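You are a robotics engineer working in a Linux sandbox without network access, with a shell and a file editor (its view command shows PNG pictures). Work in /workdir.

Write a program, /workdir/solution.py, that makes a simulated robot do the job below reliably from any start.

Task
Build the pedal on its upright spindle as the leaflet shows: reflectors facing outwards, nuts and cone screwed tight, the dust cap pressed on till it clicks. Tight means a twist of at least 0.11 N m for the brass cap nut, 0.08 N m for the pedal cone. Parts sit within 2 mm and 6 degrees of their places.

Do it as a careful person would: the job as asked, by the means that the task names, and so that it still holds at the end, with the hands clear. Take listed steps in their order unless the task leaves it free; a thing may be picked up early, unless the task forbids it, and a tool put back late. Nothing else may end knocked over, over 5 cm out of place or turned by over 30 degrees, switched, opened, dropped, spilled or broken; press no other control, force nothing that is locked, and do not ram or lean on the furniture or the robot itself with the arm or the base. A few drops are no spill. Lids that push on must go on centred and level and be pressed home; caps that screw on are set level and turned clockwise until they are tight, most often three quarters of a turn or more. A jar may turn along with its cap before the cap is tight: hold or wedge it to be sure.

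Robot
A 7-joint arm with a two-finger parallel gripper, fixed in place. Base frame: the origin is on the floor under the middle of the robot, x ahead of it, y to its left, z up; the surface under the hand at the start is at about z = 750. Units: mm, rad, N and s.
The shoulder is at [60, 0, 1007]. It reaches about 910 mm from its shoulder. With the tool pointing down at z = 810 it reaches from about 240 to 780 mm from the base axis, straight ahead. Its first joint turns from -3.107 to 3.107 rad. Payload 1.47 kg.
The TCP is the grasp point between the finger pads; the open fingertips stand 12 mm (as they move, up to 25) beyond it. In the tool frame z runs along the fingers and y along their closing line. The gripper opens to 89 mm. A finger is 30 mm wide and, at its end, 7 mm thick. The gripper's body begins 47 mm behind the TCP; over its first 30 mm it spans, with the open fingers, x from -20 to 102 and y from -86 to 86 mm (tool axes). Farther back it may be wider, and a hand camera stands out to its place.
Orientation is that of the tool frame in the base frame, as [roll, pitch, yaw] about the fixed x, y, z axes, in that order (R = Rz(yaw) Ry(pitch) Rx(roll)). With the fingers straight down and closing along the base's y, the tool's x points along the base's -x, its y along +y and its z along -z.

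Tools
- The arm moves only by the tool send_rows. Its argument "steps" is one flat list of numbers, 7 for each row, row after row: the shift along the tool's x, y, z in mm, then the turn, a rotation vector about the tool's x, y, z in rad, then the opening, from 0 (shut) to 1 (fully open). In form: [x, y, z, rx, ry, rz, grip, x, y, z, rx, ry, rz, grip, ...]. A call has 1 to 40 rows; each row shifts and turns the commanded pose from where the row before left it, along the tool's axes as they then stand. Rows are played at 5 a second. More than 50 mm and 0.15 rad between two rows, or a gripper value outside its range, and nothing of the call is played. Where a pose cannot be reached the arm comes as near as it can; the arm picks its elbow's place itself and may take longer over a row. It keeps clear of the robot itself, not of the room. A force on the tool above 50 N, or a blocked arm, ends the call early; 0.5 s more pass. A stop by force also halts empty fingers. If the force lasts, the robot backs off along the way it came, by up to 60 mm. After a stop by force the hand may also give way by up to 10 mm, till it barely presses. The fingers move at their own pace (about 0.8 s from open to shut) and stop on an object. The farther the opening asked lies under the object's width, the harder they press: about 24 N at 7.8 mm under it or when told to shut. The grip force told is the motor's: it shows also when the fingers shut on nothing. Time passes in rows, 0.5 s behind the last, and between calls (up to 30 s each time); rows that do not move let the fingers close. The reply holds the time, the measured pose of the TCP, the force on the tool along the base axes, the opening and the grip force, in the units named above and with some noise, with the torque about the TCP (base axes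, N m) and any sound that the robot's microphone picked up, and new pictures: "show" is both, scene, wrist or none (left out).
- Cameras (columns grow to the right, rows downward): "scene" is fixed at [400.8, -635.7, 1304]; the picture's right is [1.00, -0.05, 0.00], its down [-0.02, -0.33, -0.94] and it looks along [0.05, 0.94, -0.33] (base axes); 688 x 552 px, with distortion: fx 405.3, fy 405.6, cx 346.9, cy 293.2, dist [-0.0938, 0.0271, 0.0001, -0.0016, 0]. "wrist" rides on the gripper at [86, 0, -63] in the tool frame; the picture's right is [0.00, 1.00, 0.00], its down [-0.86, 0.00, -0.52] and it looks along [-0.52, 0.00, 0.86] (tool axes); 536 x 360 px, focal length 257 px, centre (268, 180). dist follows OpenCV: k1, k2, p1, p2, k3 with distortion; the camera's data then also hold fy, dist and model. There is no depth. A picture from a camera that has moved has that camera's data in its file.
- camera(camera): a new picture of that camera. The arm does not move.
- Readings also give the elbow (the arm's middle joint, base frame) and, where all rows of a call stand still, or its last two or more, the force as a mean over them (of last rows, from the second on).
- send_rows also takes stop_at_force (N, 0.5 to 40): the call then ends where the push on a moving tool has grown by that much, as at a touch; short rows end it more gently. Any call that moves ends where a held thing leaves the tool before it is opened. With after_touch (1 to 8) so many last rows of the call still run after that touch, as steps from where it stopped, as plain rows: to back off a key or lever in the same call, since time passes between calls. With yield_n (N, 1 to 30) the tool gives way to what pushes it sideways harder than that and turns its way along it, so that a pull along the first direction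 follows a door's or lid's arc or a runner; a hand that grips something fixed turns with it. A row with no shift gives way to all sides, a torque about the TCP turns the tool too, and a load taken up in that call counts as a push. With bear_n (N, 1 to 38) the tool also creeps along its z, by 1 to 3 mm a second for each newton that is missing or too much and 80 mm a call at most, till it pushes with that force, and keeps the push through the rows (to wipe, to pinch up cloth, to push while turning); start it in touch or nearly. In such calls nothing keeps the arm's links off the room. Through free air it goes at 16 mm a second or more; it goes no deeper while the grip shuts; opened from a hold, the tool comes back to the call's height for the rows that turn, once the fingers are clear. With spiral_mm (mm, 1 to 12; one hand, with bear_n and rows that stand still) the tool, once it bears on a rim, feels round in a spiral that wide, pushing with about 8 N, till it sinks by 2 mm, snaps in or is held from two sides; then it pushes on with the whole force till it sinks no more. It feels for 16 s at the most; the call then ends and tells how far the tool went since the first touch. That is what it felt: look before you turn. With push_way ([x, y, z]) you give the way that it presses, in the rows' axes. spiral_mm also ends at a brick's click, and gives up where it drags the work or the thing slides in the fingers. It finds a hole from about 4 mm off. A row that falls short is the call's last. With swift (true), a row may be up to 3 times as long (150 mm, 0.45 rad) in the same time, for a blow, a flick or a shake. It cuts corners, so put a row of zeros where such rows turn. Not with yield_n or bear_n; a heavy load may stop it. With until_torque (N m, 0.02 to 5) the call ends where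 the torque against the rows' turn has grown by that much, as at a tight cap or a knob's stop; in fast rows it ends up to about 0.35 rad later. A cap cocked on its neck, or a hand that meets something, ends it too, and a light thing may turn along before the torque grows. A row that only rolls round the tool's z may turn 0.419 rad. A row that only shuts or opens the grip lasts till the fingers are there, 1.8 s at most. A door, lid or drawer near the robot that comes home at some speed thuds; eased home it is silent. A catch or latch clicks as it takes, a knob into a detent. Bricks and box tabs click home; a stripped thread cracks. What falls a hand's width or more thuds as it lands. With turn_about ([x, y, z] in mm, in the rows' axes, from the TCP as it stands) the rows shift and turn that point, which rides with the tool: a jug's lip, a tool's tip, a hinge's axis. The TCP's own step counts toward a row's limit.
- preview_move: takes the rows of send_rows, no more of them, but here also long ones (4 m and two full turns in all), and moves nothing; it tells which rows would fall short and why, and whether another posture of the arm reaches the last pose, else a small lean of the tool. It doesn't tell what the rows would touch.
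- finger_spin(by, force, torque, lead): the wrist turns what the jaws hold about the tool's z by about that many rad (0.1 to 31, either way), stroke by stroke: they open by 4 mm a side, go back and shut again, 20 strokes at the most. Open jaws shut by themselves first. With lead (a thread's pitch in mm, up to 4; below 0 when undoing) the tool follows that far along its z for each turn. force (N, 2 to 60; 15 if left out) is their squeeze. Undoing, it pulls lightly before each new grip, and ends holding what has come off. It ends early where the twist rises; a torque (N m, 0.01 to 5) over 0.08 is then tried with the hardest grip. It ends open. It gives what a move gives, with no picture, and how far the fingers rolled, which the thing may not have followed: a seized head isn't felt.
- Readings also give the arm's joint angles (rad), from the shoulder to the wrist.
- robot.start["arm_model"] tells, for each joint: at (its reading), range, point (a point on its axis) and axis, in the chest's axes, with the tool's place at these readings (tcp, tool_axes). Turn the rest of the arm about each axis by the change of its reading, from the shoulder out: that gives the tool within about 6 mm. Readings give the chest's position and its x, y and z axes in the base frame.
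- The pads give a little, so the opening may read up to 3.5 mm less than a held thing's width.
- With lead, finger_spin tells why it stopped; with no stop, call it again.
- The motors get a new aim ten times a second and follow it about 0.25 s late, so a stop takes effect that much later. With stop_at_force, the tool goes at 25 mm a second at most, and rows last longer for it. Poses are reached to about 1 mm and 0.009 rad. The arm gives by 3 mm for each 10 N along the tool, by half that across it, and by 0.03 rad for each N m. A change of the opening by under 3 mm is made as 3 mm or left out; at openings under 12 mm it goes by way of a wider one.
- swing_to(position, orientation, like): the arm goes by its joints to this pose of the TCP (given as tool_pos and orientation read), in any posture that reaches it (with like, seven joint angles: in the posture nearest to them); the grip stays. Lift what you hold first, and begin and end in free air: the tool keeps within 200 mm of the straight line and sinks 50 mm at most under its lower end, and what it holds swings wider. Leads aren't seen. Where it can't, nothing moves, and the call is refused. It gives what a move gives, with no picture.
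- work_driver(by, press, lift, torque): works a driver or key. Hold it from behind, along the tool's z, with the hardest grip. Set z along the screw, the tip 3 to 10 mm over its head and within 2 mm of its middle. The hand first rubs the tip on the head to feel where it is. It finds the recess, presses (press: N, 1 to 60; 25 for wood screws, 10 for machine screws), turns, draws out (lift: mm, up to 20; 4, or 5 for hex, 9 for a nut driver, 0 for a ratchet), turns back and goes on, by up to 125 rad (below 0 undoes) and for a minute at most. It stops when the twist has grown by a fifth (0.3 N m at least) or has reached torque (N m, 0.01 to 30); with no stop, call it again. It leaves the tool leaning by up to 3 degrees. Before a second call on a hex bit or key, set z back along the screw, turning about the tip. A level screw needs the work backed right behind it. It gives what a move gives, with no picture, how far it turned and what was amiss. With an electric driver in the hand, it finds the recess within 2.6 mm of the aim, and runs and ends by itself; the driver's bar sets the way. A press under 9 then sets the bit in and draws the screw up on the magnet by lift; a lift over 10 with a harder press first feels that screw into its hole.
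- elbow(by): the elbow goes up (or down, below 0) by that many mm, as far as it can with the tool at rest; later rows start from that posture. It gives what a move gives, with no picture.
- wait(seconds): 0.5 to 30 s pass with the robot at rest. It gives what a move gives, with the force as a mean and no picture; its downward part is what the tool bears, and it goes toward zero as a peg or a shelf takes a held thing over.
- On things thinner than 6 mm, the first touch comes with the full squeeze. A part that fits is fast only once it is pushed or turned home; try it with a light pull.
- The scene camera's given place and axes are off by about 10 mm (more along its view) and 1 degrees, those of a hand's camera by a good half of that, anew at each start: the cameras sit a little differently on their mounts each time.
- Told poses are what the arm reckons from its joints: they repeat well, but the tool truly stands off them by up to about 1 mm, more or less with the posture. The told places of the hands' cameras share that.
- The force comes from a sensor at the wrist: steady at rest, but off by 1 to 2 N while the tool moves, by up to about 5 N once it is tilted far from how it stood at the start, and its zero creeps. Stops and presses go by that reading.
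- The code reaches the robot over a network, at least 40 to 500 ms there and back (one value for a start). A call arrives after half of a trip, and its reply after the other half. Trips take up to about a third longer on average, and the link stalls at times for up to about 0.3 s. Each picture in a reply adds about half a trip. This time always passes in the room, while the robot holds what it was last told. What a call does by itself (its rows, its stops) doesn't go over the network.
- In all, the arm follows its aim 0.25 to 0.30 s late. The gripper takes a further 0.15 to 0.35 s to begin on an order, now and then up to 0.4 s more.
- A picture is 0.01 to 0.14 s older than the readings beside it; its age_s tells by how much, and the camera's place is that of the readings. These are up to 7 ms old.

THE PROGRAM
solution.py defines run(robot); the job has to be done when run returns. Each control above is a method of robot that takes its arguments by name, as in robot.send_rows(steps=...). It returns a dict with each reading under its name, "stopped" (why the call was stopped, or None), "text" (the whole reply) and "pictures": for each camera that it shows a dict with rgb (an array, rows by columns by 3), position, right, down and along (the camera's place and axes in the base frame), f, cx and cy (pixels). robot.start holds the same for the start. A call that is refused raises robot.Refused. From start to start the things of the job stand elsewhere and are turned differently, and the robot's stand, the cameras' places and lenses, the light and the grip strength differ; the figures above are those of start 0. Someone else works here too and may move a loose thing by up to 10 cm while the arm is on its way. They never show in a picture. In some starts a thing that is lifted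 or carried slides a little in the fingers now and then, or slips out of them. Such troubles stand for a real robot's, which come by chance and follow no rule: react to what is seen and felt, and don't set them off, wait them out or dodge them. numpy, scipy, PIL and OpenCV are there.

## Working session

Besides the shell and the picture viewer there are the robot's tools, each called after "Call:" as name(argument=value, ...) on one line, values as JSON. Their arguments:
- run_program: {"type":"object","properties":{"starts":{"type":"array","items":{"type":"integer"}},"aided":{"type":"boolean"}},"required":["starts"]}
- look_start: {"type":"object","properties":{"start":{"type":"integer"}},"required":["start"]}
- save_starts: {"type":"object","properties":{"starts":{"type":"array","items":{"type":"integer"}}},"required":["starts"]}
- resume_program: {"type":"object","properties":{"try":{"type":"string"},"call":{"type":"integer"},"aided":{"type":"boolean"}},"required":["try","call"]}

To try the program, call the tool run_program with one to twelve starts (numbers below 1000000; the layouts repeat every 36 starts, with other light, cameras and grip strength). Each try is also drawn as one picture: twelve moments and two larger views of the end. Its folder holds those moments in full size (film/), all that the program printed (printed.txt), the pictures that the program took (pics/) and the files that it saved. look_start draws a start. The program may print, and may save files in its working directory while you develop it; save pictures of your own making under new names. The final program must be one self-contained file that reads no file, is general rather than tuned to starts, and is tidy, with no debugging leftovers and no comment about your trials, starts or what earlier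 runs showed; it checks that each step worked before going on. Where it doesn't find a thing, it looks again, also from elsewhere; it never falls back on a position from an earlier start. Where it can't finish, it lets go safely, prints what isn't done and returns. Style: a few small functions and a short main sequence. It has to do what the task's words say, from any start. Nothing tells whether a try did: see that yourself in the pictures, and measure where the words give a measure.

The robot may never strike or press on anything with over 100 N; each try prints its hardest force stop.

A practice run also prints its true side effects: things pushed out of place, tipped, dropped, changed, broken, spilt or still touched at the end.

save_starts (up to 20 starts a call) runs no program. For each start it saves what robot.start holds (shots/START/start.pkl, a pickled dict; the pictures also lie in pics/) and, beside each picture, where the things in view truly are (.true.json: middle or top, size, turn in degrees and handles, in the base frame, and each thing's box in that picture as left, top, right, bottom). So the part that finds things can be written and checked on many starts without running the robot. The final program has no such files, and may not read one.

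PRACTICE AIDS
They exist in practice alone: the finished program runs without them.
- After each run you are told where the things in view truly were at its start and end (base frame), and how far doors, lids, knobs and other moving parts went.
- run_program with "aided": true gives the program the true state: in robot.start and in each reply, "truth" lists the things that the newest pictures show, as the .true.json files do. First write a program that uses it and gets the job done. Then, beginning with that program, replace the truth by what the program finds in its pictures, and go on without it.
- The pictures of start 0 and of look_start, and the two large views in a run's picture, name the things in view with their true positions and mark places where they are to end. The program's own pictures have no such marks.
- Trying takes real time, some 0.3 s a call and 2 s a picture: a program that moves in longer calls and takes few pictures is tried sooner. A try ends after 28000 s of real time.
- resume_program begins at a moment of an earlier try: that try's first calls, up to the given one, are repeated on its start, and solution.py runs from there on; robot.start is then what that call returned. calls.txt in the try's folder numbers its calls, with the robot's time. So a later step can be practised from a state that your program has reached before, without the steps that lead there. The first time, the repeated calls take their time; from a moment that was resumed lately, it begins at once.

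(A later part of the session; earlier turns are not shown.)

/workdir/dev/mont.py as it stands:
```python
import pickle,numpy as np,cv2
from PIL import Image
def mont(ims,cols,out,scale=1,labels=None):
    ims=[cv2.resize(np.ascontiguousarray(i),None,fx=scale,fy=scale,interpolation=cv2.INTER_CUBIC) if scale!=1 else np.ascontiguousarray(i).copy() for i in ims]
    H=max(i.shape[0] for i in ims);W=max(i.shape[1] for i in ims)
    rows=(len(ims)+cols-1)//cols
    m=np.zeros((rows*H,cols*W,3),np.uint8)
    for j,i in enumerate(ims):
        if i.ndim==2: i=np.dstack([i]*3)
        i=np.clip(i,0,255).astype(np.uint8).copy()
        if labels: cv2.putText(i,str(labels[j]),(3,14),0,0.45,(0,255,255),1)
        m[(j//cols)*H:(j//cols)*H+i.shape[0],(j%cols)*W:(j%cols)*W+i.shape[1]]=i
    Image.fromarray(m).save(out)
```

View /workdir/pics/a.png

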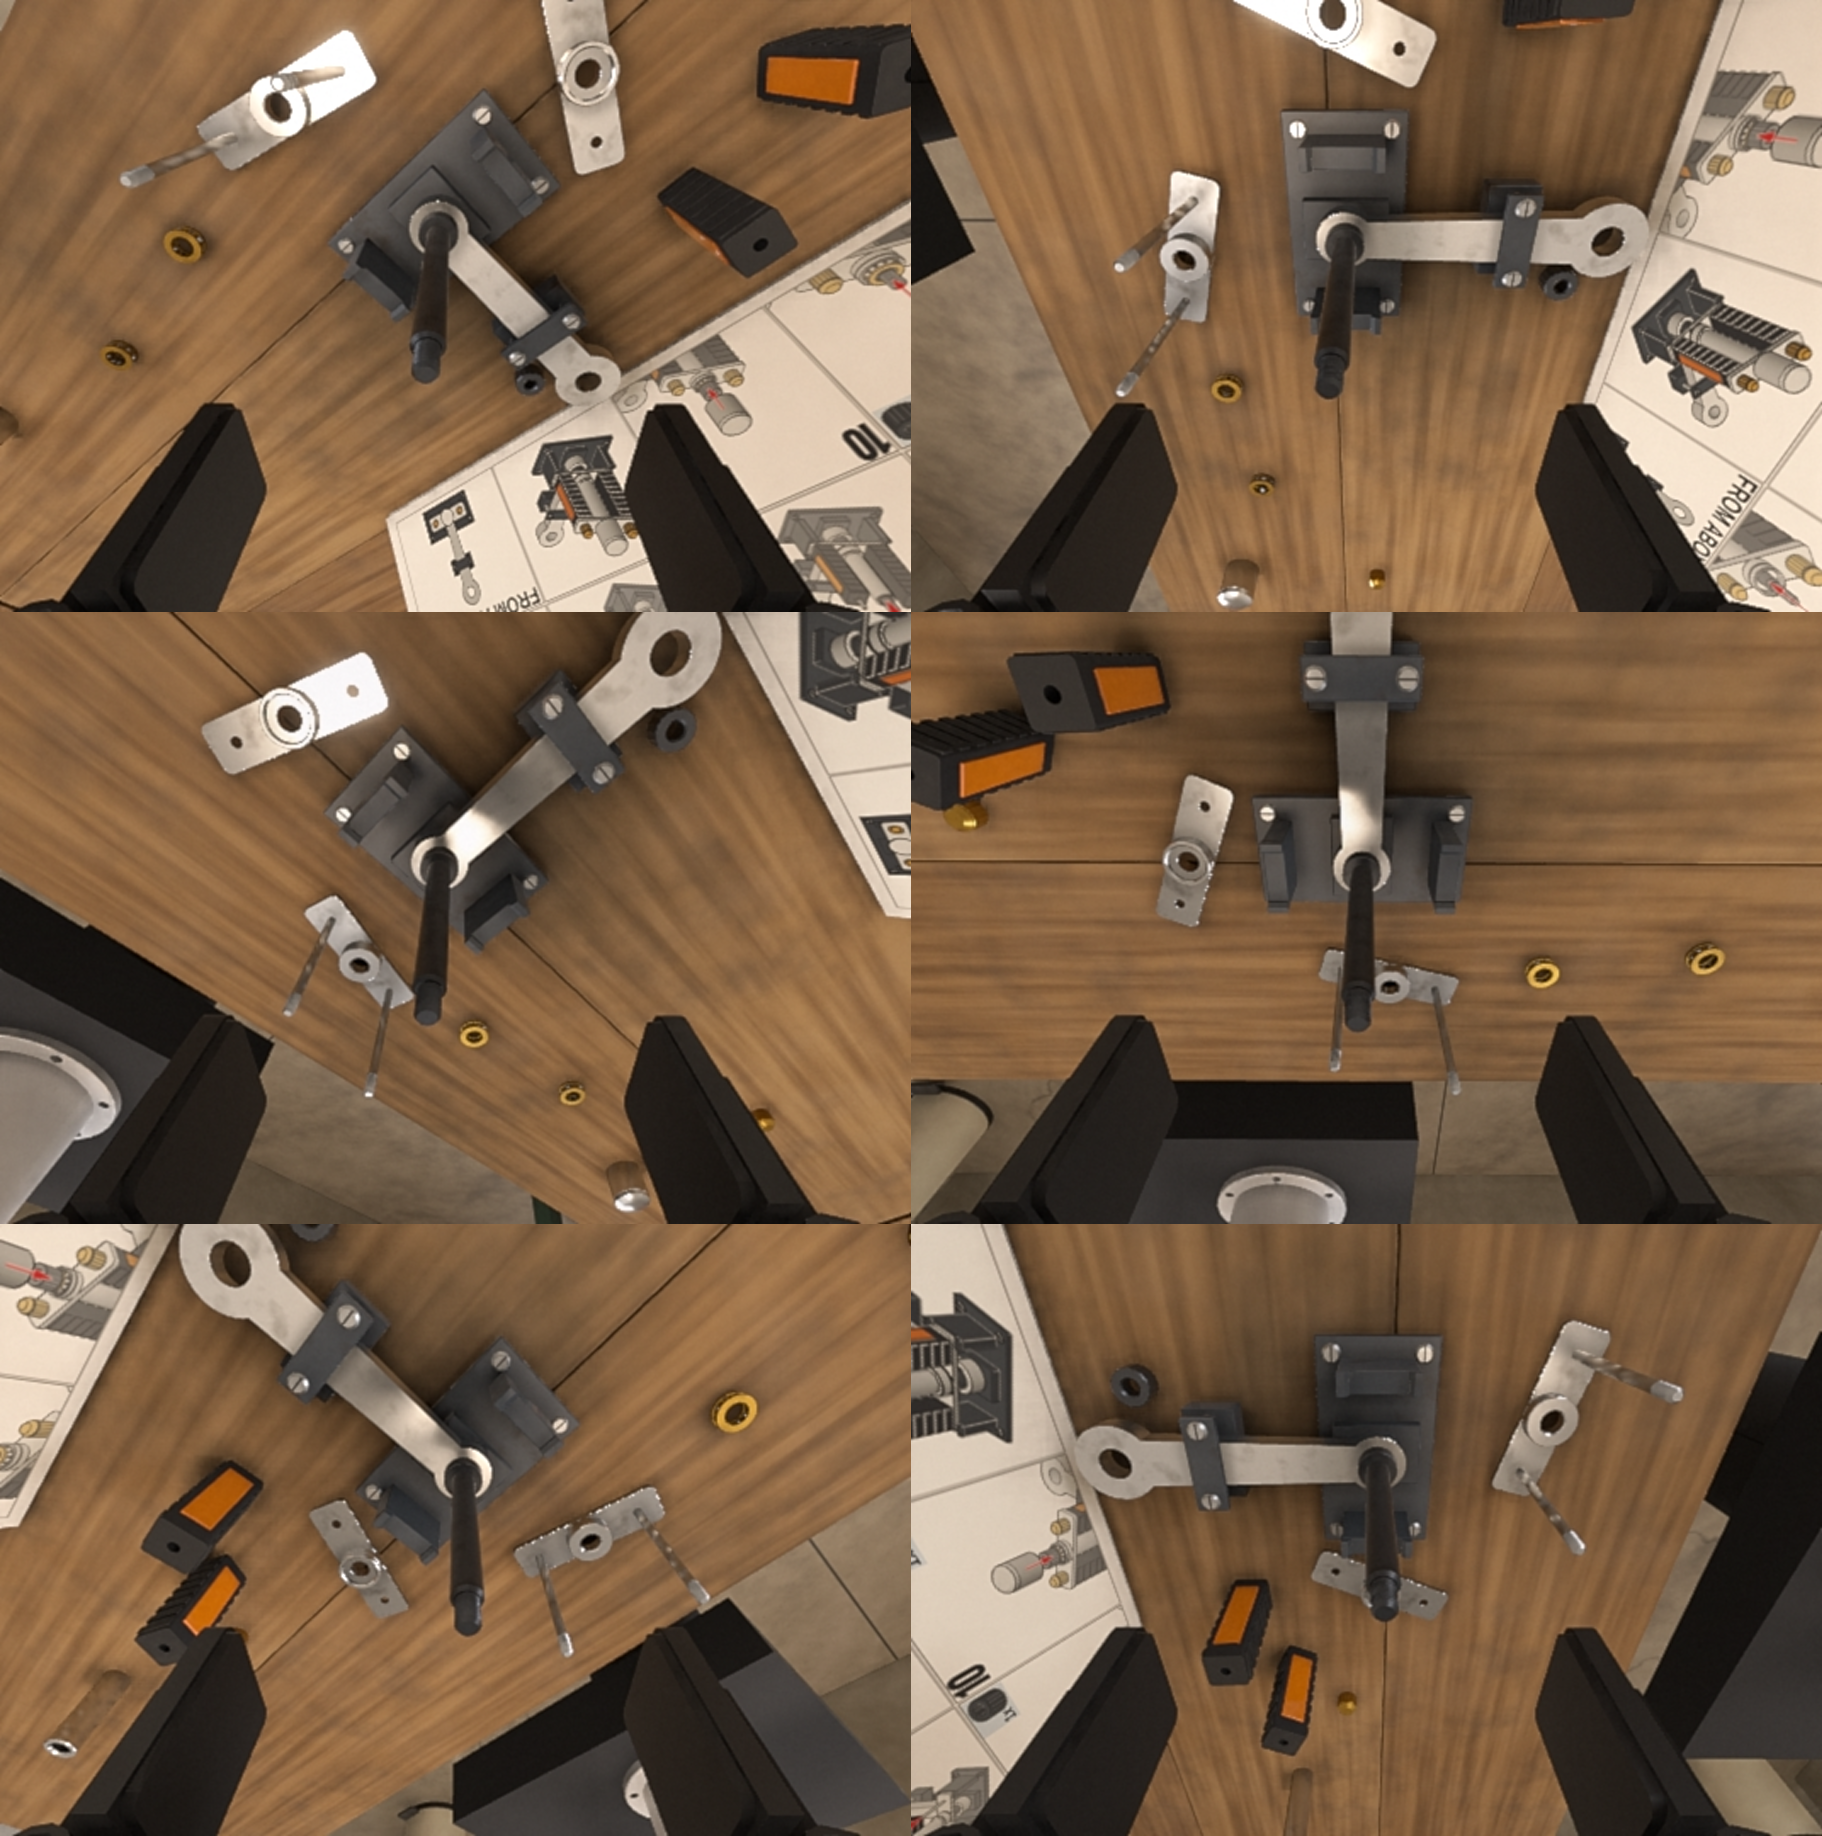

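View /workdir/pics/b.png

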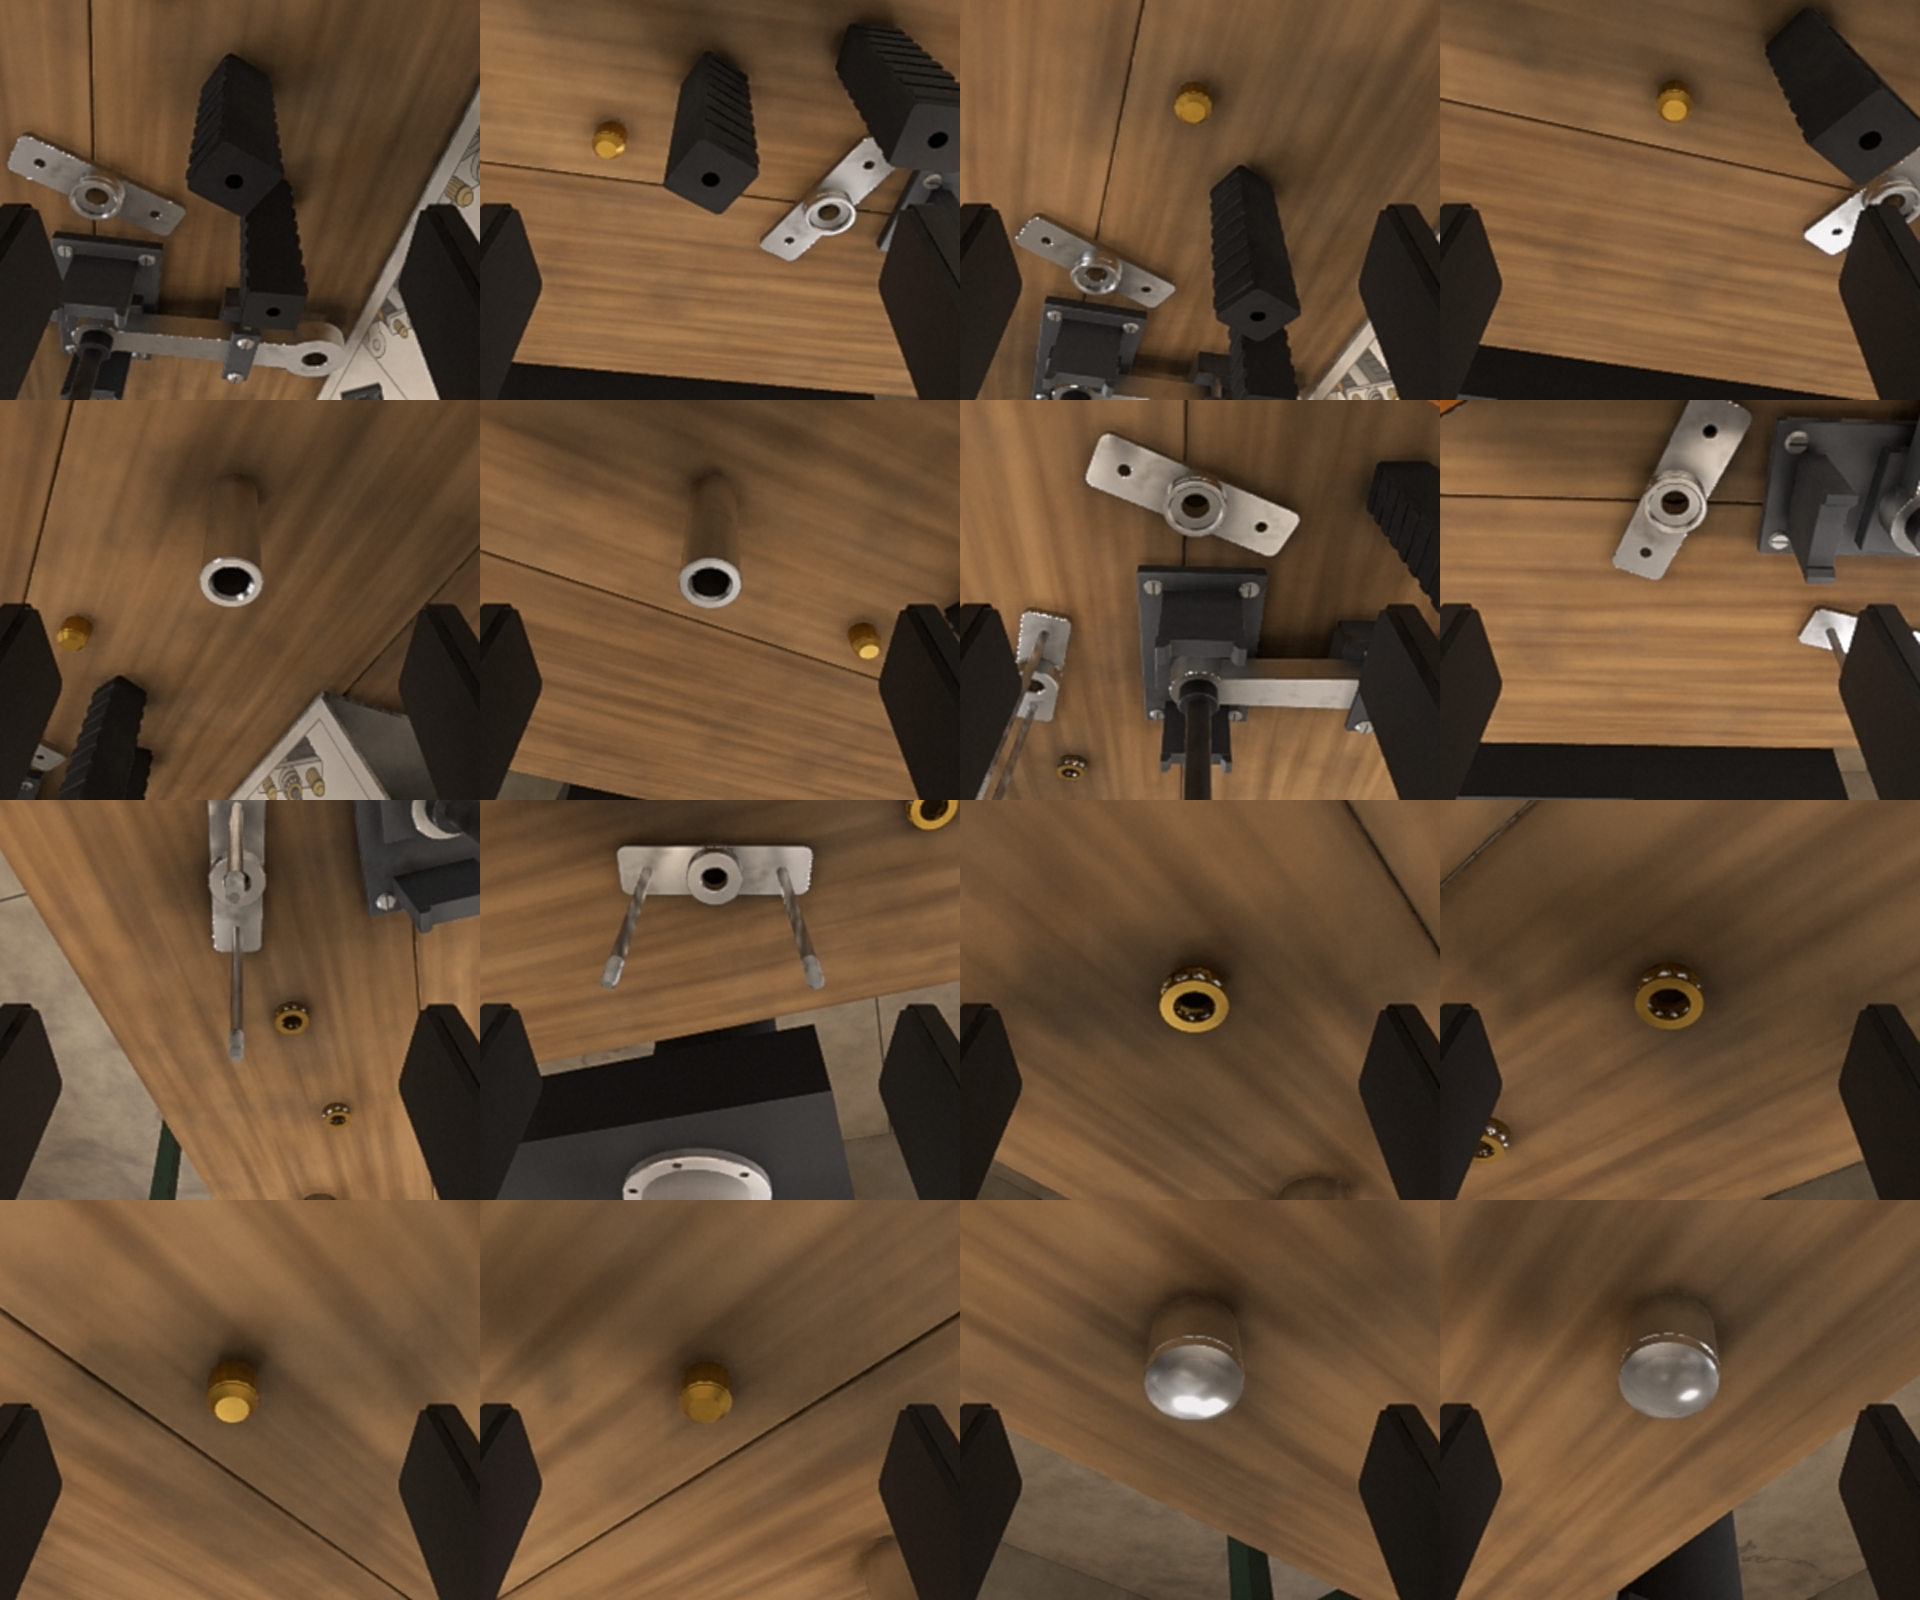

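```bash
cd /workdir; cat > dev/ba.py <<'E'
import pickle,numpy as np,cv2,sys
from scipy.spatial.transform import Rotation as Rot
from scipy.optimize import least_squares
def cam(p): return np.array(p['position']), Rot.from_matrix(np.array([p['right'],p['down'],p['along']]).T).as_matrix()
def feats(p):
    g=cv2.cvtColor(p['rgb'],cv2.COLOR_RGB2GRAY)
    m=np.full(g.shape,255,np.uint8); m[230:,:165]=0; m[230:,360:]=0
    k,d=cv2.SIFT_create(contrastThreshold=0.015,enable_precise_upscale=True).detectAndCompute(g,m)
    return np.array([x.pt for x in k]),d
def matches(P,pairs):
    F=[feats(p) for p in P]; out=[]
    for i,j in pairs:
        ms=cv2.BFMatcher().knnMatch(F[i][1],F[j][1],k=2)
        for a,b in ms:
            if a.distance<0.7*b.distance: out.append((i,j,*F[i][0][a.queryIdx],*F[j][0][a.trainIdx]))
    return np.array(out)
def solve(P,M,free=(0,1,3,4,5)):
    C=np.array([cam(p)[0] for p in P]); R=np.array([cam(p)[1] for p in P])
    I=M[:,0].astype(int);J=M[:,1].astype(int)
    Rt=np.array([[0,1,0],[-0.8558,0,-0.5174],[-0.5174,0,0.8558]])
    def rays(x,I,uv):
        f=257.4*(1+x[6]); n=(uv-[267.5+x[8],179.5+x[9]])/f; n=n*(1+x[7]*(n**2).sum(1))[:,None]
        d=np.c_[n,np.ones(len(n))]@Rot.from_rotvec(x[3:6]).as_matrix().T
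        return C[I]+R[I]@(Rt@x[:3]), np.einsum('nij,nj->ni',R[I],d)
    def full(x):
        c1,d1=rays(x,I,M[:,2:4]);c2,d2=rays(x,J,M[:,4:6])
        n=np.cross(d1,d2); nn=np.linalg.norm(n,axis=1)
        t1=(np.cross(c2-c1,d2)*n).sum(1)/nn**2;t2=(np.cross(c2-c1,d1)*n).sum(1)/nn**2
        e=((c2-c1)*n).sum(1)/nn
        return e*257/np.hypot(t1,t2), c1+d1*t1[:,None]
    x=np.zeros(10); free=list(free)
    def f(y):
        x[free]=y; return full(x)[0]
    for sc in (5,2,1,0.4):
        s=least_squares(f,x[free],loss='cauchy',f_scale=sc,x_scale='jac'); x[free]=s.x
    e,X=full(x); return x.copy(),e,X
if __name__=='__main__':
    L=pickle.load(open(sys.argv[1],'rb'))
    P=[r['pictures']['wrist'] for t,r in L if t=='fix']
    M=matches(P,[(i,j) for i in range(len(P)) for j in range(i+1,len(P))])
    print(len(M))
    np.set_printoptions(precision=4,suppress=True,linewidth=160)
    for free in ((0,1,3,4,5),(0,1,3,4,5,6),(0,1,3,4,5,6,7),(0,1,3,4,5,6,7,8,9)):
        x,e,X=solve(P,M,free); ok=abs(e)<1
        h,b=np.histogram(X[ok,2],np.arange(735,770,1.))
        print(x,ok.sum(),np.median(abs(e[ok])),b[h.argmax()],np.median(X[ok&(abs(X[:,2]-b[h.argmax()])<3),2]))
E
python3 dev/ba.py runs/007_start6/log.pkl
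```

```text
6995
[-4.536   3.7913  0.      0.0079 -0.0088  0.0115  0.      0.      0.      0.    ] 4731 0.1868985119263514 753.0 753.1318471419759
[-4.0973  3.7681  0.      0.0078 -0.0086  0.011   0.0038  0.      0.      0.    ] 4734 0.18315437394667292 752.0 752.5036543473213
[     446.6032     6579.367         0.            0.4977       -0.2413        0.6879     1151.9986 -1052046.2894        0.            0.    ] 6864 0.20959903325367907 735.0 nan
[318656.227     -98.7594      0.         -0.9386     -0.0451     -0.0833   1187.4261  -8969.4112  -1042.2997  -1409.2586] 6992 0.029027086299310417 735.0 nan
numpy/_core/fromnumeric.py:3860: RuntimeWarning: Mean of empty slice.
  return _methods._mean(a, axis=axis, dtype=dtype,
numpy/_core/_methods.py:144: RuntimeWarning: invalid value encountered in scalar divide
  ret = ret.dtype.type(ret / rcount)
```

```bash
cd /workdir; cat > dev/base.py <<'E'
import numpy as np, pickle, json, cv2
from scipy.spatial.transform import Rotation as Rot
from scipy.optimize import least_squares
def rot(r): return Rot.from_euler('xyz', r['orientation']).as_matrix()
def down(yaw, pitch=0.0):
    return Rot.from_euler('z', yaw).as_matrix() @ np.diag([1.,-1,-1]) @ Rot.from_euler('y', pitch).as_matrix()
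CAM=np.array([86.,0,-63]); CA=np.array([[0,1,0],[-0.8558,0,-0.5174],[-0.5174,0,0.8558]]).T
class Arm:
    def __init__(s, robot):
        s.robot=robot; s.r=robot.start; s.g=1.0; s.m=robot.start.get('arm_model'); s.chest=np.array(s.r['chest position'])
    @property
    def p(s): return np.array(s.r['tool_pos'],float)
    @property
    def R(s): return rot(s.r)
    def fk(s,q):
        m=s.m; p=np.array(m['tcp']); R=np.array(m['tool_axes']).T
        for i in range(6,-1,-1):
            T=cv2.Rodrigues(np.array(m['axis'][i])*(q[i]-m['at'][i]))[0]
            p=m['point'][i]+T@(p-m['point'][i]); R=T@R
        return p+s.chest,R
    def ik(s,p,R):
        az=np.arctan2(p[1],p[0]-60); yaw=np.arctan2(R[1,1],R[0,1])+np.pi/2
        q0=np.array([az,0.2,0,1.3,0,1.2,np.clip((az-yaw+np.pi)%(2*np.pi)-np.pi,-2.9,2.9)])
        def f(q):
            pp,RR=s.fk(q); return np.r_[pp-p,200*cv2.Rodrigues(R.T@RR)[0].ravel(),20*q[2]]
        lim=np.array(s.m['range'])
        o=least_squares(f,q0,bounds=(lim[:,0]+.05,lim[:,1]-.05),max_nfev=40)
        return o.x,np.linalg.norm(o.fun[:6])
    def rows(s,p,R,g=None,step=45,ang=0.14):
        g=s.g if g is None else g
        p=np.array(p,float)
        rv=Rot.from_matrix(s.R.T@R).as_rotvec()
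        n=max(1,int(np.ceil(max(np.linalg.norm(p-s.p)/step,np.linalg.norm(rv)/ang))))
        out=[];Rc=s.R
        for i in range(n):
            out+= list(Rc.T@(p-s.p)/n)+list(rv/n)+[g]
            Rc=Rc@Rot.from_rotvec(rv/n).as_matrix()
        return [float(x) for x in out]
    def move(s,p,R=None,g=None,step=45,still=0,**k):
        R=s.R if R is None else R
        rows=s.rows(p,R,g,step)
        if g is not None: s.g=g
        s.r=s.robot.send_rows(steps=rows+[0,0,0,0,0,0,s.g]*still,**k)
        return s.r
    def swing(s,p,R):
        q,e=s.ik(np.array(p,float),R)
        s.r=s.robot.swing_to(position=[float(x) for x in p],orientation=[float(x) for x in Rot.from_matrix(R).as_euler('xyz')],like=[float(x) for x in q])
        return s.r
def campose(target, along, rightv, dist):
    along=np.array(along,float); along/=np.linalg.norm(along)
    r=np.array(rightv,float); r-=along*(r@along); r/=np.linalg.norm(r)
    C=np.array([r,np.cross(along,r),along]).T
    R=C@np.linalg.inv(CA); R=Rot.from_matrix(R).as_matrix()
    return np.array(target)-along*dist-R@CAM, R
LOG=[]
def shot(a,tag,show='wrist'):
    r=a.r=a.robot.send_rows(steps=[0,0,0,0,0,0,a.g]*2,show=show)
    LOG.append((tag,r)); print(tag,r['tool_pos'],r['orientation'],r['joint angles'],r['stopped'])
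    pickle.dump(LOG,open('log.pkl','wb'))
E
cat dev/base.py > solution.py; cat >> solution.py <<'E'
def side(a,t,yaw,pitch,back,up,tag):
    # camera stands at 'back' mm from t in direction yaw, 'up' above it
    R=down(yaw,pitch); c=np.array(t)+[back*np.cos(yaw),back*np.sin(yaw),up]
    p=c-R@CAM
    print('ik',a.ik(p,R))
    a.move([a.p[0],a.p[1],1000]); a.swing([p[0],p[1],1000],R); a.move(p); shot(a,tag,'both')
def run(robot):
    a=Arm(robot)
    a.swing([430,-340,900],down(-0.7)); print(a.r['text'])
    T=np.array([430,-340,820.])
    for k in range(4):
        a.move(T,down(-0.7)); print('settle',a.p-T,a.r['orientation'],a.r['clock'])
    for k in range(3):
        a.move(T,down(-0.7),still=2); print('settle still',a.p-T,a.r['orientation'],a.r['clock'])
    for d in (0.2,0.2,0.2,0.2,-0.2,-0.2,-0.2,-0.2,-0.2,0.5,0.5,-0.5,-0.5):
        a.move(a.p+[d,d,d]); print(d,(a.p-T).round(2),a.r['orientation'],a.r['contact_force'],a.r['ft_torque'])
    for g in (1,0.5,0.22):
        a.move([430,-340,790],down(-0.7),g=g,still=4)
        a.move([430,-340,755],step=1,stop_at_force=3); print(g,a.r['text'])
        a.r=robot.wait(seconds=0.5); print(a.p,a.r['contact_force'],a.r['opening'])
        a.move([430,-340,790]); print(a.p,a.r['contact_force'])
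    a.move([430,-340,850],g=1)
    side(a,[448,-80,800],-1.57,-0.8,150,60,'fix')
    side(a,[448,-80,870],-1.57,-0.8,90,25,'fix')
    side(a,[448,-80,870],-2.4,-0.6,90,45,'fix')
    side(a,[448,-80,800],0.9,-0.6,150,100,'fix')
    side(a,[370,-293,753],-0.2,-0.6,75,68,'cage')
    side(a,[462,-424,756],-1.9,-0.6,75,65,'nut')
    side(a,[337,-416,766],-2.3,-0.6,100,55,'cap')
E
```

```text
(no output)
```

Call:
run_program(starts=[6], aided=true)

```text
start 6: the program ran to its end; ended at 113 s after 62 calls; force stops 0; side effects: none; picture: runs/008_start6/film.png
truly, at the start (base frame, mm): pedal ball cage middle [359.0, -194.0, 753.0], turned 31.0 degrees; pedal frame middle [353.0, -97.0, 791.0], turned -105.0 degrees; pedal barrel middle [502.0, 226.0, 778.0], turned 173.0 degrees; rubber pedal block middle [494.0, 81.0, 783.0], turned -115.0 degrees; rubber pedal block middle [519.0, 20.0, 783.0], turned -88.0 degrees; pedal end plate middle [436.0, 13.0, 756.0], turned 156.0 degrees; pedal ball cage middle [370.0, -293.0, 753.0], turned 7.0 degrees; brass cap nut middle [462.0, -424.0, 756.0], turned -76.0 degrees; brass cap nut middle [460.0, 124.0, 756.0], turned 80.0 degrees; pedal cone middle [559.0, -113.0, 755.0], turned -148.0 degrees; pedal dust cap middle [337.0, -416.0, 766.0], turned -27.0 degrees; pedal leaflet middle [694.0, -80.0, 883.0], turned -90.0 degrees
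truly, at the end (base frame, mm): pedal ball cage middle [359.0, -194.0, 753.0], turned 31.0 degrees; pedal frame middle [353.0, -97.0, 791.0], turned -105.0 degrees; pedal barrel middle [502.0, 226.0, 778.0], turned 173.0 degrees; rubber pedal block middle [494.0, 81.0, 783.0], turned -115.0 degrees; rubber pedal block middle [519.0, 20.0, 783.0], turned -88.0 degrees; pedal end plate middle [436.0, 13.0, 756.0], turned 156.0 degrees; pedal ball cage middle [370.0, -293.0, 753.0], turned 7.0 degrees; brass cap nut middle [462.0, -424.0, 756.0], turned -76.0 degrees; brass cap nut middle [460.0, 124.0, 756.0], turned 80.0 degrees; pedal cone middle [559.0, -113.0, 755.0], turned -148.0 degrees; pedal dust cap middle [337.0, -416.0, 766.0], turned -27.0 degrees
 -0.06, 0.01]
opening: 19.2
gripper_force: 0.1
joint angles: [-0.74, 0.41, -0.003, 2.107, -0.002, 0.63, -0.049]
elbow: [182.0, -110.9, 1254.9]
joints allow a turn about the tool's z of: [3.84, -3.665]
chest position: [-0.0, 0.1, 1006.8]
chest axes: [[1.0, 0.0, 0.0], [0.0, 1.0, 0.0], [0.0, 0.0, 1.0]]
stopped in row 18: the force on the tool changed by as much as was asked; the commanded pose now lies on the row's line, as far along as the tool got
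[ 430.1 -340.8  775. ] [-0.3, 0.4, 0.4] 19.2
[ 429.6 -339.4  789.8] [-0.3, 0.8, 0.1]
ik (array([-6.46049542e-01,  2.72518149e-01,  2.57698770e-25,  2.06195081e+00,
        6.19799533e-01,  1.40035635e+00,  6.24663583e-01]), np.float64(2.093389619894912e-13))
fix [448.3, -125.3, 877.9] [3.141, 0.801, -1.567] [-0.635, 0.276, -0.01, 2.058, 0.62, 1.405, 0.621] None
ik (array([-5.38986483e-01,  1.11158539e-01,  8.83045372e-14,  2.17569784e+00,
        6.75781561e-01,  1.39055796e+00,  7.17832445e-01]), np.float64(1.3514515362622593e-12))
fix [448.2, -66.3, 913.1] [-3.142, 0.801, -1.567] [-0.559, 0.115, 0.019, 2.169, 0.672, 1.393, 0.717] None
ik (array([-3.72732713e-01, -2.67878368e-01,  1.04013037e-04,  2.59900077e+00,
        8.71359804e-01,  7.23952430e-01,  1.38013047e+00]), np.float64(4.659950988940086e-05))
fix [459.4, -68.7, 912.2] [3.14, 0.599, -2.402] [-0.361, -0.272, -0.012, 2.601, 0.864, 0.724, 1.386] None
ik (array([ 1.14057910e-01,  2.31629000e-01, -2.21789417e-22,  1.98587129e+00,
       -4.18092046e-01,  1.39095958e+00, -6.11271347e-01]), np.float64(2.1316282072803006e-14))
fix [474.5, -45.9, 896.3] [-3.14, 0.602, 0.897] [0.108, 0.234, 0.005, 1.984, -0.417, 1.395, -0.607] None
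ik (array([-6.57035774e-01,  4.06255329e-01,  1.78278735e-13,  1.96976130e+00,
       -2.59827127e-01,  1.32434645e+00, -3.20823244e-01]), np.float64(6.629999603239109e-12))
cage [339.2, -286.4, 817.7] [-3.14, 0.597, -0.199] [-0.602, 0.403, -0.061, 1.974, -0.237, 1.316, -0.34] None
ik (array([-9.51511389e-01,  7.84757489e-01,  7.66357796e-23,  1.37144544e+00,
        4.85387554e-01,  1.38805065e+00,  7.59682129e-01]), np.float64(2.0495186137532011e-13))
nut [472.7, -393.2, 817.8] [3.138, 0.599, -1.906] [-0.916, 0.784, -0.047, 1.374, 0.515, 1.396, 0.749] None
ik (array([-1.18861880e+00,  4.91367869e-01,  3.02219600e-13,  1.86744630e+00,
        5.87760152e-01,  1.14989100e+00,  7.65005876e-01]), np.float64(9.444393345377576e-12))
cap [341.8, -410.8, 817.8] [-3.14, 0.601, -2.299] [-1.152, 0.49, -0.04, 1.868, 0.606, 1.157, 0.752] None
```

```bash
cd /workdir; cat $(ls -d runs/* | tail -1)/printed.txt | grep -v '^chest\|^elbow' | head -70
```

```text
clock: 4.0
tool_pos: [429.7, -340.3, 899.4]
orientation: [-3.141, 0.002, -0.7]
contact_force: [-0.1, 0.2, 0.2]
ft_torque: [-0.04, -0.02, 0.01]
opening: 88.8
gripper_force: 0.0
joint angles: [-0.714, 0.182, -0.031, 2.021, 0.009, 0.941, -0.049]
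settle [ 0.5 -0.2  0.6] [-3.141, 0.002, -0.702] 5.4
settle [ 0.   0.1 -0.4] [-3.141, 0.002, -0.702] 6.5
settle [0.3 0.2 0.9] [-3.14, -0.009, -0.693] 7.7
settle [-0.3  0.3 -0.6] [-3.142, 0.002, -0.701] 8.9
settle still [-0.1  0.2 -0.3] [-3.142, 0.002, -0.701] 10.4
settle still [-0.3 -0.7  0.7] [-3.142, 0.002, -0.701] 12.0
settle still [ 0.   0.5 -0.9] [-3.142, 0.002, -0.701] 13.6
0.2 [ 0.   0.5 -0.8] [-3.142, 0.002, -0.701] [-0.2, 0.3, 0.3] [-0.04, -0.03, 0.0]
0.2 [ 0.   0.5 -0.8] [-3.142, 0.002, -0.701] [-0.1, 0.2, 0.1] [-0.04, -0.03, 0.0]
0.2 [0.7 1.3 0.5] [-3.142, 0.002, -0.701] [-0.5, 0.0, 0.1] [0.0, -0.07, -0.01]
0.2 [0.7 1.3 0.4] [-3.142, 0.002, -0.701] [-0.3, 0.0, 0.2] [-0.01, -0.05, -0.01]
-0.2 [0.7 1.2 0.4] [-3.142, 0.002, -0.701] [-0.2, 0.0, 0.0] [-0.01, -0.04, 0.0]
-0.2 [0.7 1.2 0.4] [-3.142, 0.002, -0.701] [-0.3, 0.1, 0.1] [0.0, -0.04, 0.0]
-0.2 [ 0.   0.3 -0.5] [-3.142, 0.002, -0.701] [-0.1, -0.1, 0.2] [0.01, -0.03, 0.01]
-0.2 [ 0.1  0.4 -0.4] [-3.142, 0.002, -0.701] [-0.2, 0.0, 0.1] [0.0, -0.03, 0.01]
-0.2 [ 0.1  0.4 -0.4] [-3.142, 0.002, -0.701] [-0.3, 0.0, 0.2] [-0.01, -0.05, 0.02]
0.5 [ 0.1  0.4 -0.4] [-3.142, 0.002, -0.701] [-0.2, 0.0, 0.1] [0.0, -0.04, 0.01]
0.5 [1.6 1.1 0.4] [-3.142, 0.002, -0.701] [-0.1, 0.1, -0.1] [-0.02, -0.02, 0.0]
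-0.5 [ 0.8 -0.1  0.5] [-3.142, 0.002, -0.701] [-0.2, 0.4, 0.1] [-0.06, -0.04, 0.0]
-0.5 [ 0.   0.5 -0.7] [-3.142, 0.002, -0.701] [-0.2, 0.2, 0.0] [-0.03, -0.04, 0.01]
1 clock: 37.7
tool_pos: [430.2, -341.1, 762.2]
orientation: [-3.141, -0.002, -0.702]
contact_force: [-0.4, 0.4, 0.4]
ft_torque: [-0.02, -0.06, 0.01]
opening: 88.8
gripper_force: 0.0
joint angles: [-0.747, 0.438, 0.003, 2.114, -0.003, 0.588, -0.042]
joints allow a turn about the tool's z of: [3.84, -3.665]
stopped in row 31: the force on the tool changed by as much as was asked; the commanded pose now lies on the row's line, as far along as the tool got
[ 430.2 -341.1  762.2] [-0.4, 0.2, 0.2] 88.8
[ 430.1 -339.9  789.9] [-0.2, 0.2, 0.1]
0.5 clock: 47.0
tool_pos: [430.3, -339.9, 773.4]
orientation: [-3.141, -0.004, -0.702]
contact_force: [-0.4, 0.0, 0.6]
ft_torque: [-0.01, -0.08, 0.01]
opening: 44.3
gripper_force: 0.0
joint angles: [-0.742, 0.408, 0.0, 2.117, 0.0, 0.613, -0.04]
joints allow a turn about the tool's z of: [3.84, -3.665]
stopped in row 18: the force on the tool changed by as much as was asked; the commanded pose now lies on the row's line, as far along as the tool got
[ 430.3 -339.9  773.4] [-0.4, -0.1, 0.6] 44.3
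[ 429.8 -339.4  790.5] [-0.4, 0.3, -0.1]
0.22 clock: 56.0
tool_pos: [429.9, -340.7, 775.0]
orientation: [3.14, 0.005, -0.691]
contact_force: [-0.5, 0.5, 0.6]
ft_torque: [-0.04, -0.06, 0.01]
opening: 19.2
gripper_force: 0.1
joint angles: [-0.74, 0.41, -0.003, 2.107, -0.002, 0.63, -0.049]
joints allow a turn about the tool's z of: [3.84, -3.665]
stopped in row 18: the force on the tool changed by as much as was asked; the commanded pose now lies on the row's line, as far along as the tool got
[ 430.1 -340.8  775. ] [-0.3, 0.4, 0.4] 19.2
[ 429.6 -339.4  789.8] [-0.3, 0.8, 0.1]
ik (array([-6.46049542e-01,  2.72518149e-01,  2.57698770e-25,  2.06195081e+00,
        6.19799533e-01,  1.40035635e+00,  6.24663583e-01]), np.float64(2.093389619894912e-13))
fix [448.3, -125.3, 877.9] [3.141, 0.801, -1.567] [-0.635, 0.276, -0.01, 2.058, 0.62, 1.405, 0.621] None
ik (array([-5.38986483e-01,  1.11158539e-01,  8.83045372e-14,  2.17569784e+00,
        6.75781561e-01,  1.39055796e+00,  7.17832445e-01]), np.float64(1.3514515362622593e-12))
fix [448.2, -66.3, 913.1] [-3.142, 0.801, -1.567] [-0.559, 0.115, 0.019, 2.169, 0.672, 1.393, 0.717] None
```

```bash
cd /workdir; ls runs; python3 -c "
import sys; sys.path.insert(0,'dev')
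from mont import *
L=pickle.load(open('runs/008_start6/log.pkl','rb'))
W=[r['pictures']['wrist']['rgb'] for t,r in L]
mont([W[0][0:330,150:390],W[1][0:330,150:390],W[2][0:330,150:390]],3,'pics/a.png',2.7)
"
```

```text
004_start6
005_start6
006_start6
007_start6
008_start6
```

View /workdir/pics/a.png

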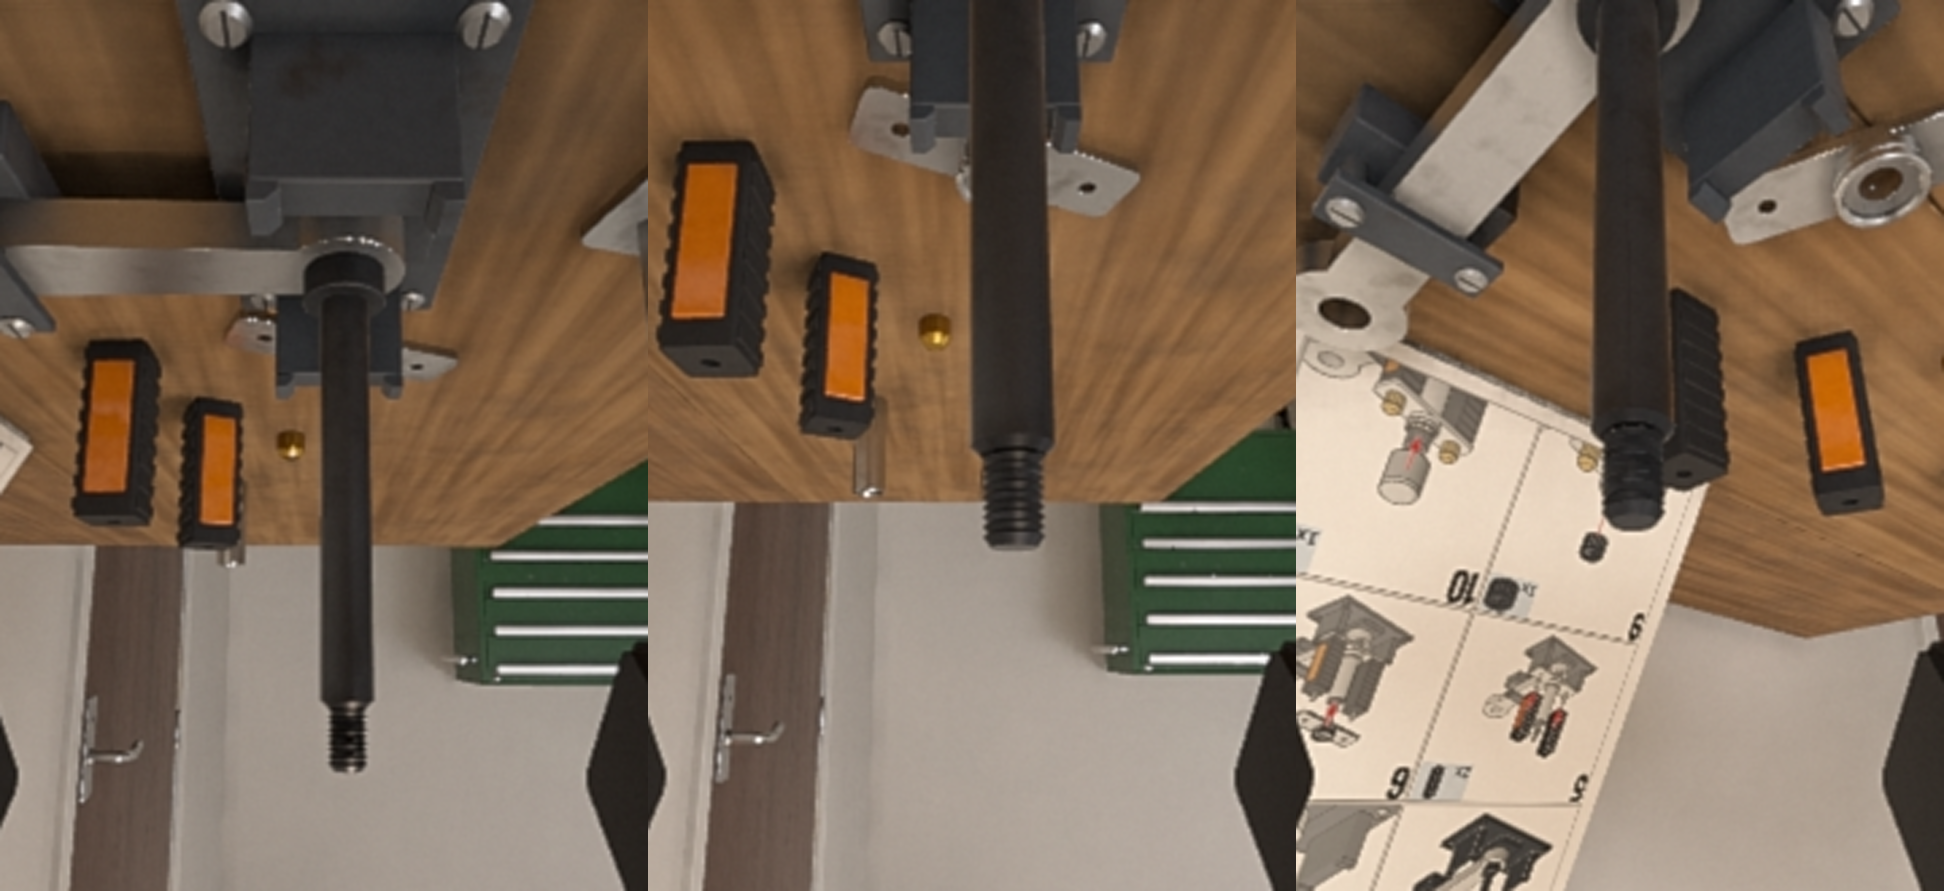

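```bash
cd /workdir; cat > dev/cal6.py <<'E'
import sys; sys.path.insert(0,'dev')
from ba import *
L=pickle.load(open('runs/007_start6/log.pkl','rb'))+pickle.load(open('runs/008_start6/log.pkl','rb'))
P=[r['pictures']['wrist'] for t,r in L if t=='fix']
M=matches(P,[(i,j) for i in range(len(P)) for j in range(i+1,len(P))])
x,e,X=solve(P,M,(0,1,3,4,5)); M=M[(abs(e)<3)&(X[:,2]>700)&(X[:,2]<1100)]
np.set_printoptions(precision=4,suppress=True,linewidth=160)
print(len(M),(M[:,1]>=14).sum())
for free in ((0,1,3,4,5),(0,1,2,3,4,5),(0,1,2,3,4,5,6),(0,1,2,3,4,5,6,7),(0,1,2,3,4,5,6,7,8,9)):
    x,e,X=solve(P,M,free); ok=abs(e)<1
    h,b=np.histogram(X[ok,2],np.arange(735,770,1.))
    print(x,ok.sum(),np.median(abs(e[ok])),np.median(X[ok&(abs(X[:,2]-b[h.argmax()])<3),2]))
E
python3 dev/cal6.py
```

```text
6022 955
[-4.3701  2.6224  0.      0.0082 -0.0012 -0.0018  0.      0.      0.      0.    ] 5481 0.2045118595780898 752.4676271180506
[-4.508   2.3679  3.1186  0.008   0.0003 -0.0039  0.      0.      0.      0.    ] 5563 0.18747591397454608 750.0680930410037
[-4.1478  2.373   2.5823  0.0079  0.0002 -0.0038  0.0033  0.      0.      0.    ] 5563 0.18486080082504927 750.1540018800615
[-4.0667  2.3811  2.4108  0.008   0.0002 -0.0038  0.0039 -0.0008  0.      0.    ] 5562 0.18502021764288007 750.1371763926521
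[-3.9015  2.3945  2.3236  0.0091  0.0001 -0.0037  0.0039 -0.0019 -0.0136 -0.3528] 5566 0.18464244999104062 750.0785008010394
```

```bash
cd /workdir; cat > dev/geo.py <<'E'
import sys; sys.path.insert(0,'dev')
import pickle,numpy as np,cv2
from scipy.spatial.transform import Rotation as Rot
from mont import mont
Rt=np.array([[0,1,0],[-0.8558,0,-0.5174],[-0.5174,0,0.8558]])
class V:
    def __init__(s,p,x):
        R=Rot.from_matrix(np.array([p['right'],p['down'],p['along']]).T).as_matrix()
        s.C=p['position']+R@(Rt@x[:3]); s.R=R@Rot.from_rotvec(x[3:6]).as_matrix(); s.f=257.4*(1+x[6]); s.c=np.array([267.5,179.5]); s.rgb=p['rgb']
    def proj(s,X):
        q=(X-s.C)@s.R; return q[...,:2]/q[...,2:]*s.f+s.c
    def rect(s,O,U,W,ur,wr,k):
        u=np.arange(ur[0],ur[1],1/k); w=np.arange(wr[1],wr[0],-1/k)
        X=np.array(O,float)+u[None,:,None]*np.array(U,float)+w[:,None,None]*np.array(W,float)
        m=s.proj(X).astype(np.float32); return cv2.remap(s.rgb,m[...,0],m[...,1],cv2.INTER_CUBIC)
    def side(s,xy,ur,zr,k):
        d=np.array(xy)-s.C[:2]; d/=np.linalg.norm(d)
        return s.rect([*xy,750],[d[1],-d[0],0],[0,0,1],ur,zr,k)
    def top(s,xy,z,ur,wr,k,yaw=0):
        return s.rect([*xy,750+z],[np.cos(yaw),np.sin(yaw),0],[-np.sin(yaw),np.cos(yaw),0],ur,wr,k)
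def grid(im,ur,wr,k,step=5,gamma=0.6):
    im=(255*(im/255.)**gamma).astype(np.uint8); o=im.copy()
    for u in range(int(np.ceil(ur[0]/step))*step,int(ur[1])+1,step):
        x=int(round((u-ur[0])*k)); cv2.line(o,(x,0),(x,im.shape[0]),(0,255,255) if u==0 else (0,160,255),1)
        if u%(2*step)==0: cv2.putText(im,str(u),(x+1,im.shape[0]-3),0,0.4,(0,0,255),1)
    for w in range(int(np.ceil(wr[0]/step))*step,int(wr[1])+1,step):
        y=int(round((wr[1]-w)*k)); cv2.line(o,(0,y),(im.shape[1],y),(0,255,255) if w==0 else (0,160,255),1)
        if w%(2*step)==0: cv2.putText(im,str(w),(1,y-2),0,0.4,(0,0,255),1)
    return cv2.addWeighted(im,0.7,o,0.3,0)
X6=np.array([-4.1478,2.373,2.5823,0.0079,0.0002,-0.0038,0.0033])
def load6():
    L=pickle.load(open('runs/007_start6/log.pkl','rb'))+pickle.load(open('runs/008_start6/log.pkl','rb'))
    return [V(r['pictures']['wrist'],X6) for t,r in L],L
E
python3 -c "
import sys; sys.path.insert(0,'dev')
from geo import *
Vs,L=load6(); print([(i,t) for i,(t,r) in enumerate(L)][12:])
S=(449,-81)
ims=[grid(Vs[i].side(S,(-15,15),(105,140),12),(-15,15),(105,140),12,1,) for i in (30,31,32,33)]
ims=[grid(Vs[i].side(S,(-15,15),(105,140),14),(-15,15),(105,140),14,5,) for i in (30,31,32,33)]
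ims+=[grid(Vs[i].top(S,133,(-15,15),(-15,15),14),(-15,15),(-15,15),14,5,) for i in (3,7,11,13)]
mont(ims,4,'pics/a.png')
"
```

```text
[(12, 'fix'), (13, 'fix'), (14, 'block'), (15, 'block'), (16, 'nut'), (17, 'nut'), (18, 'barrel'), (19, 'barrel'), (20, 'plate'), (21, 'plate'), (22, 'frame'), (23, 'frame'), (24, 'cage'), (25, 'cage'), (26, 'nut'), (27, 'nut'), (28, 'cap'), (29, 'cap'), (30, 'fix'), (31, 'fix'), (32, 'fix'), (33, 'fix'), (34, 'cage'), (35, 'nut'), (36, 'cap')]
```

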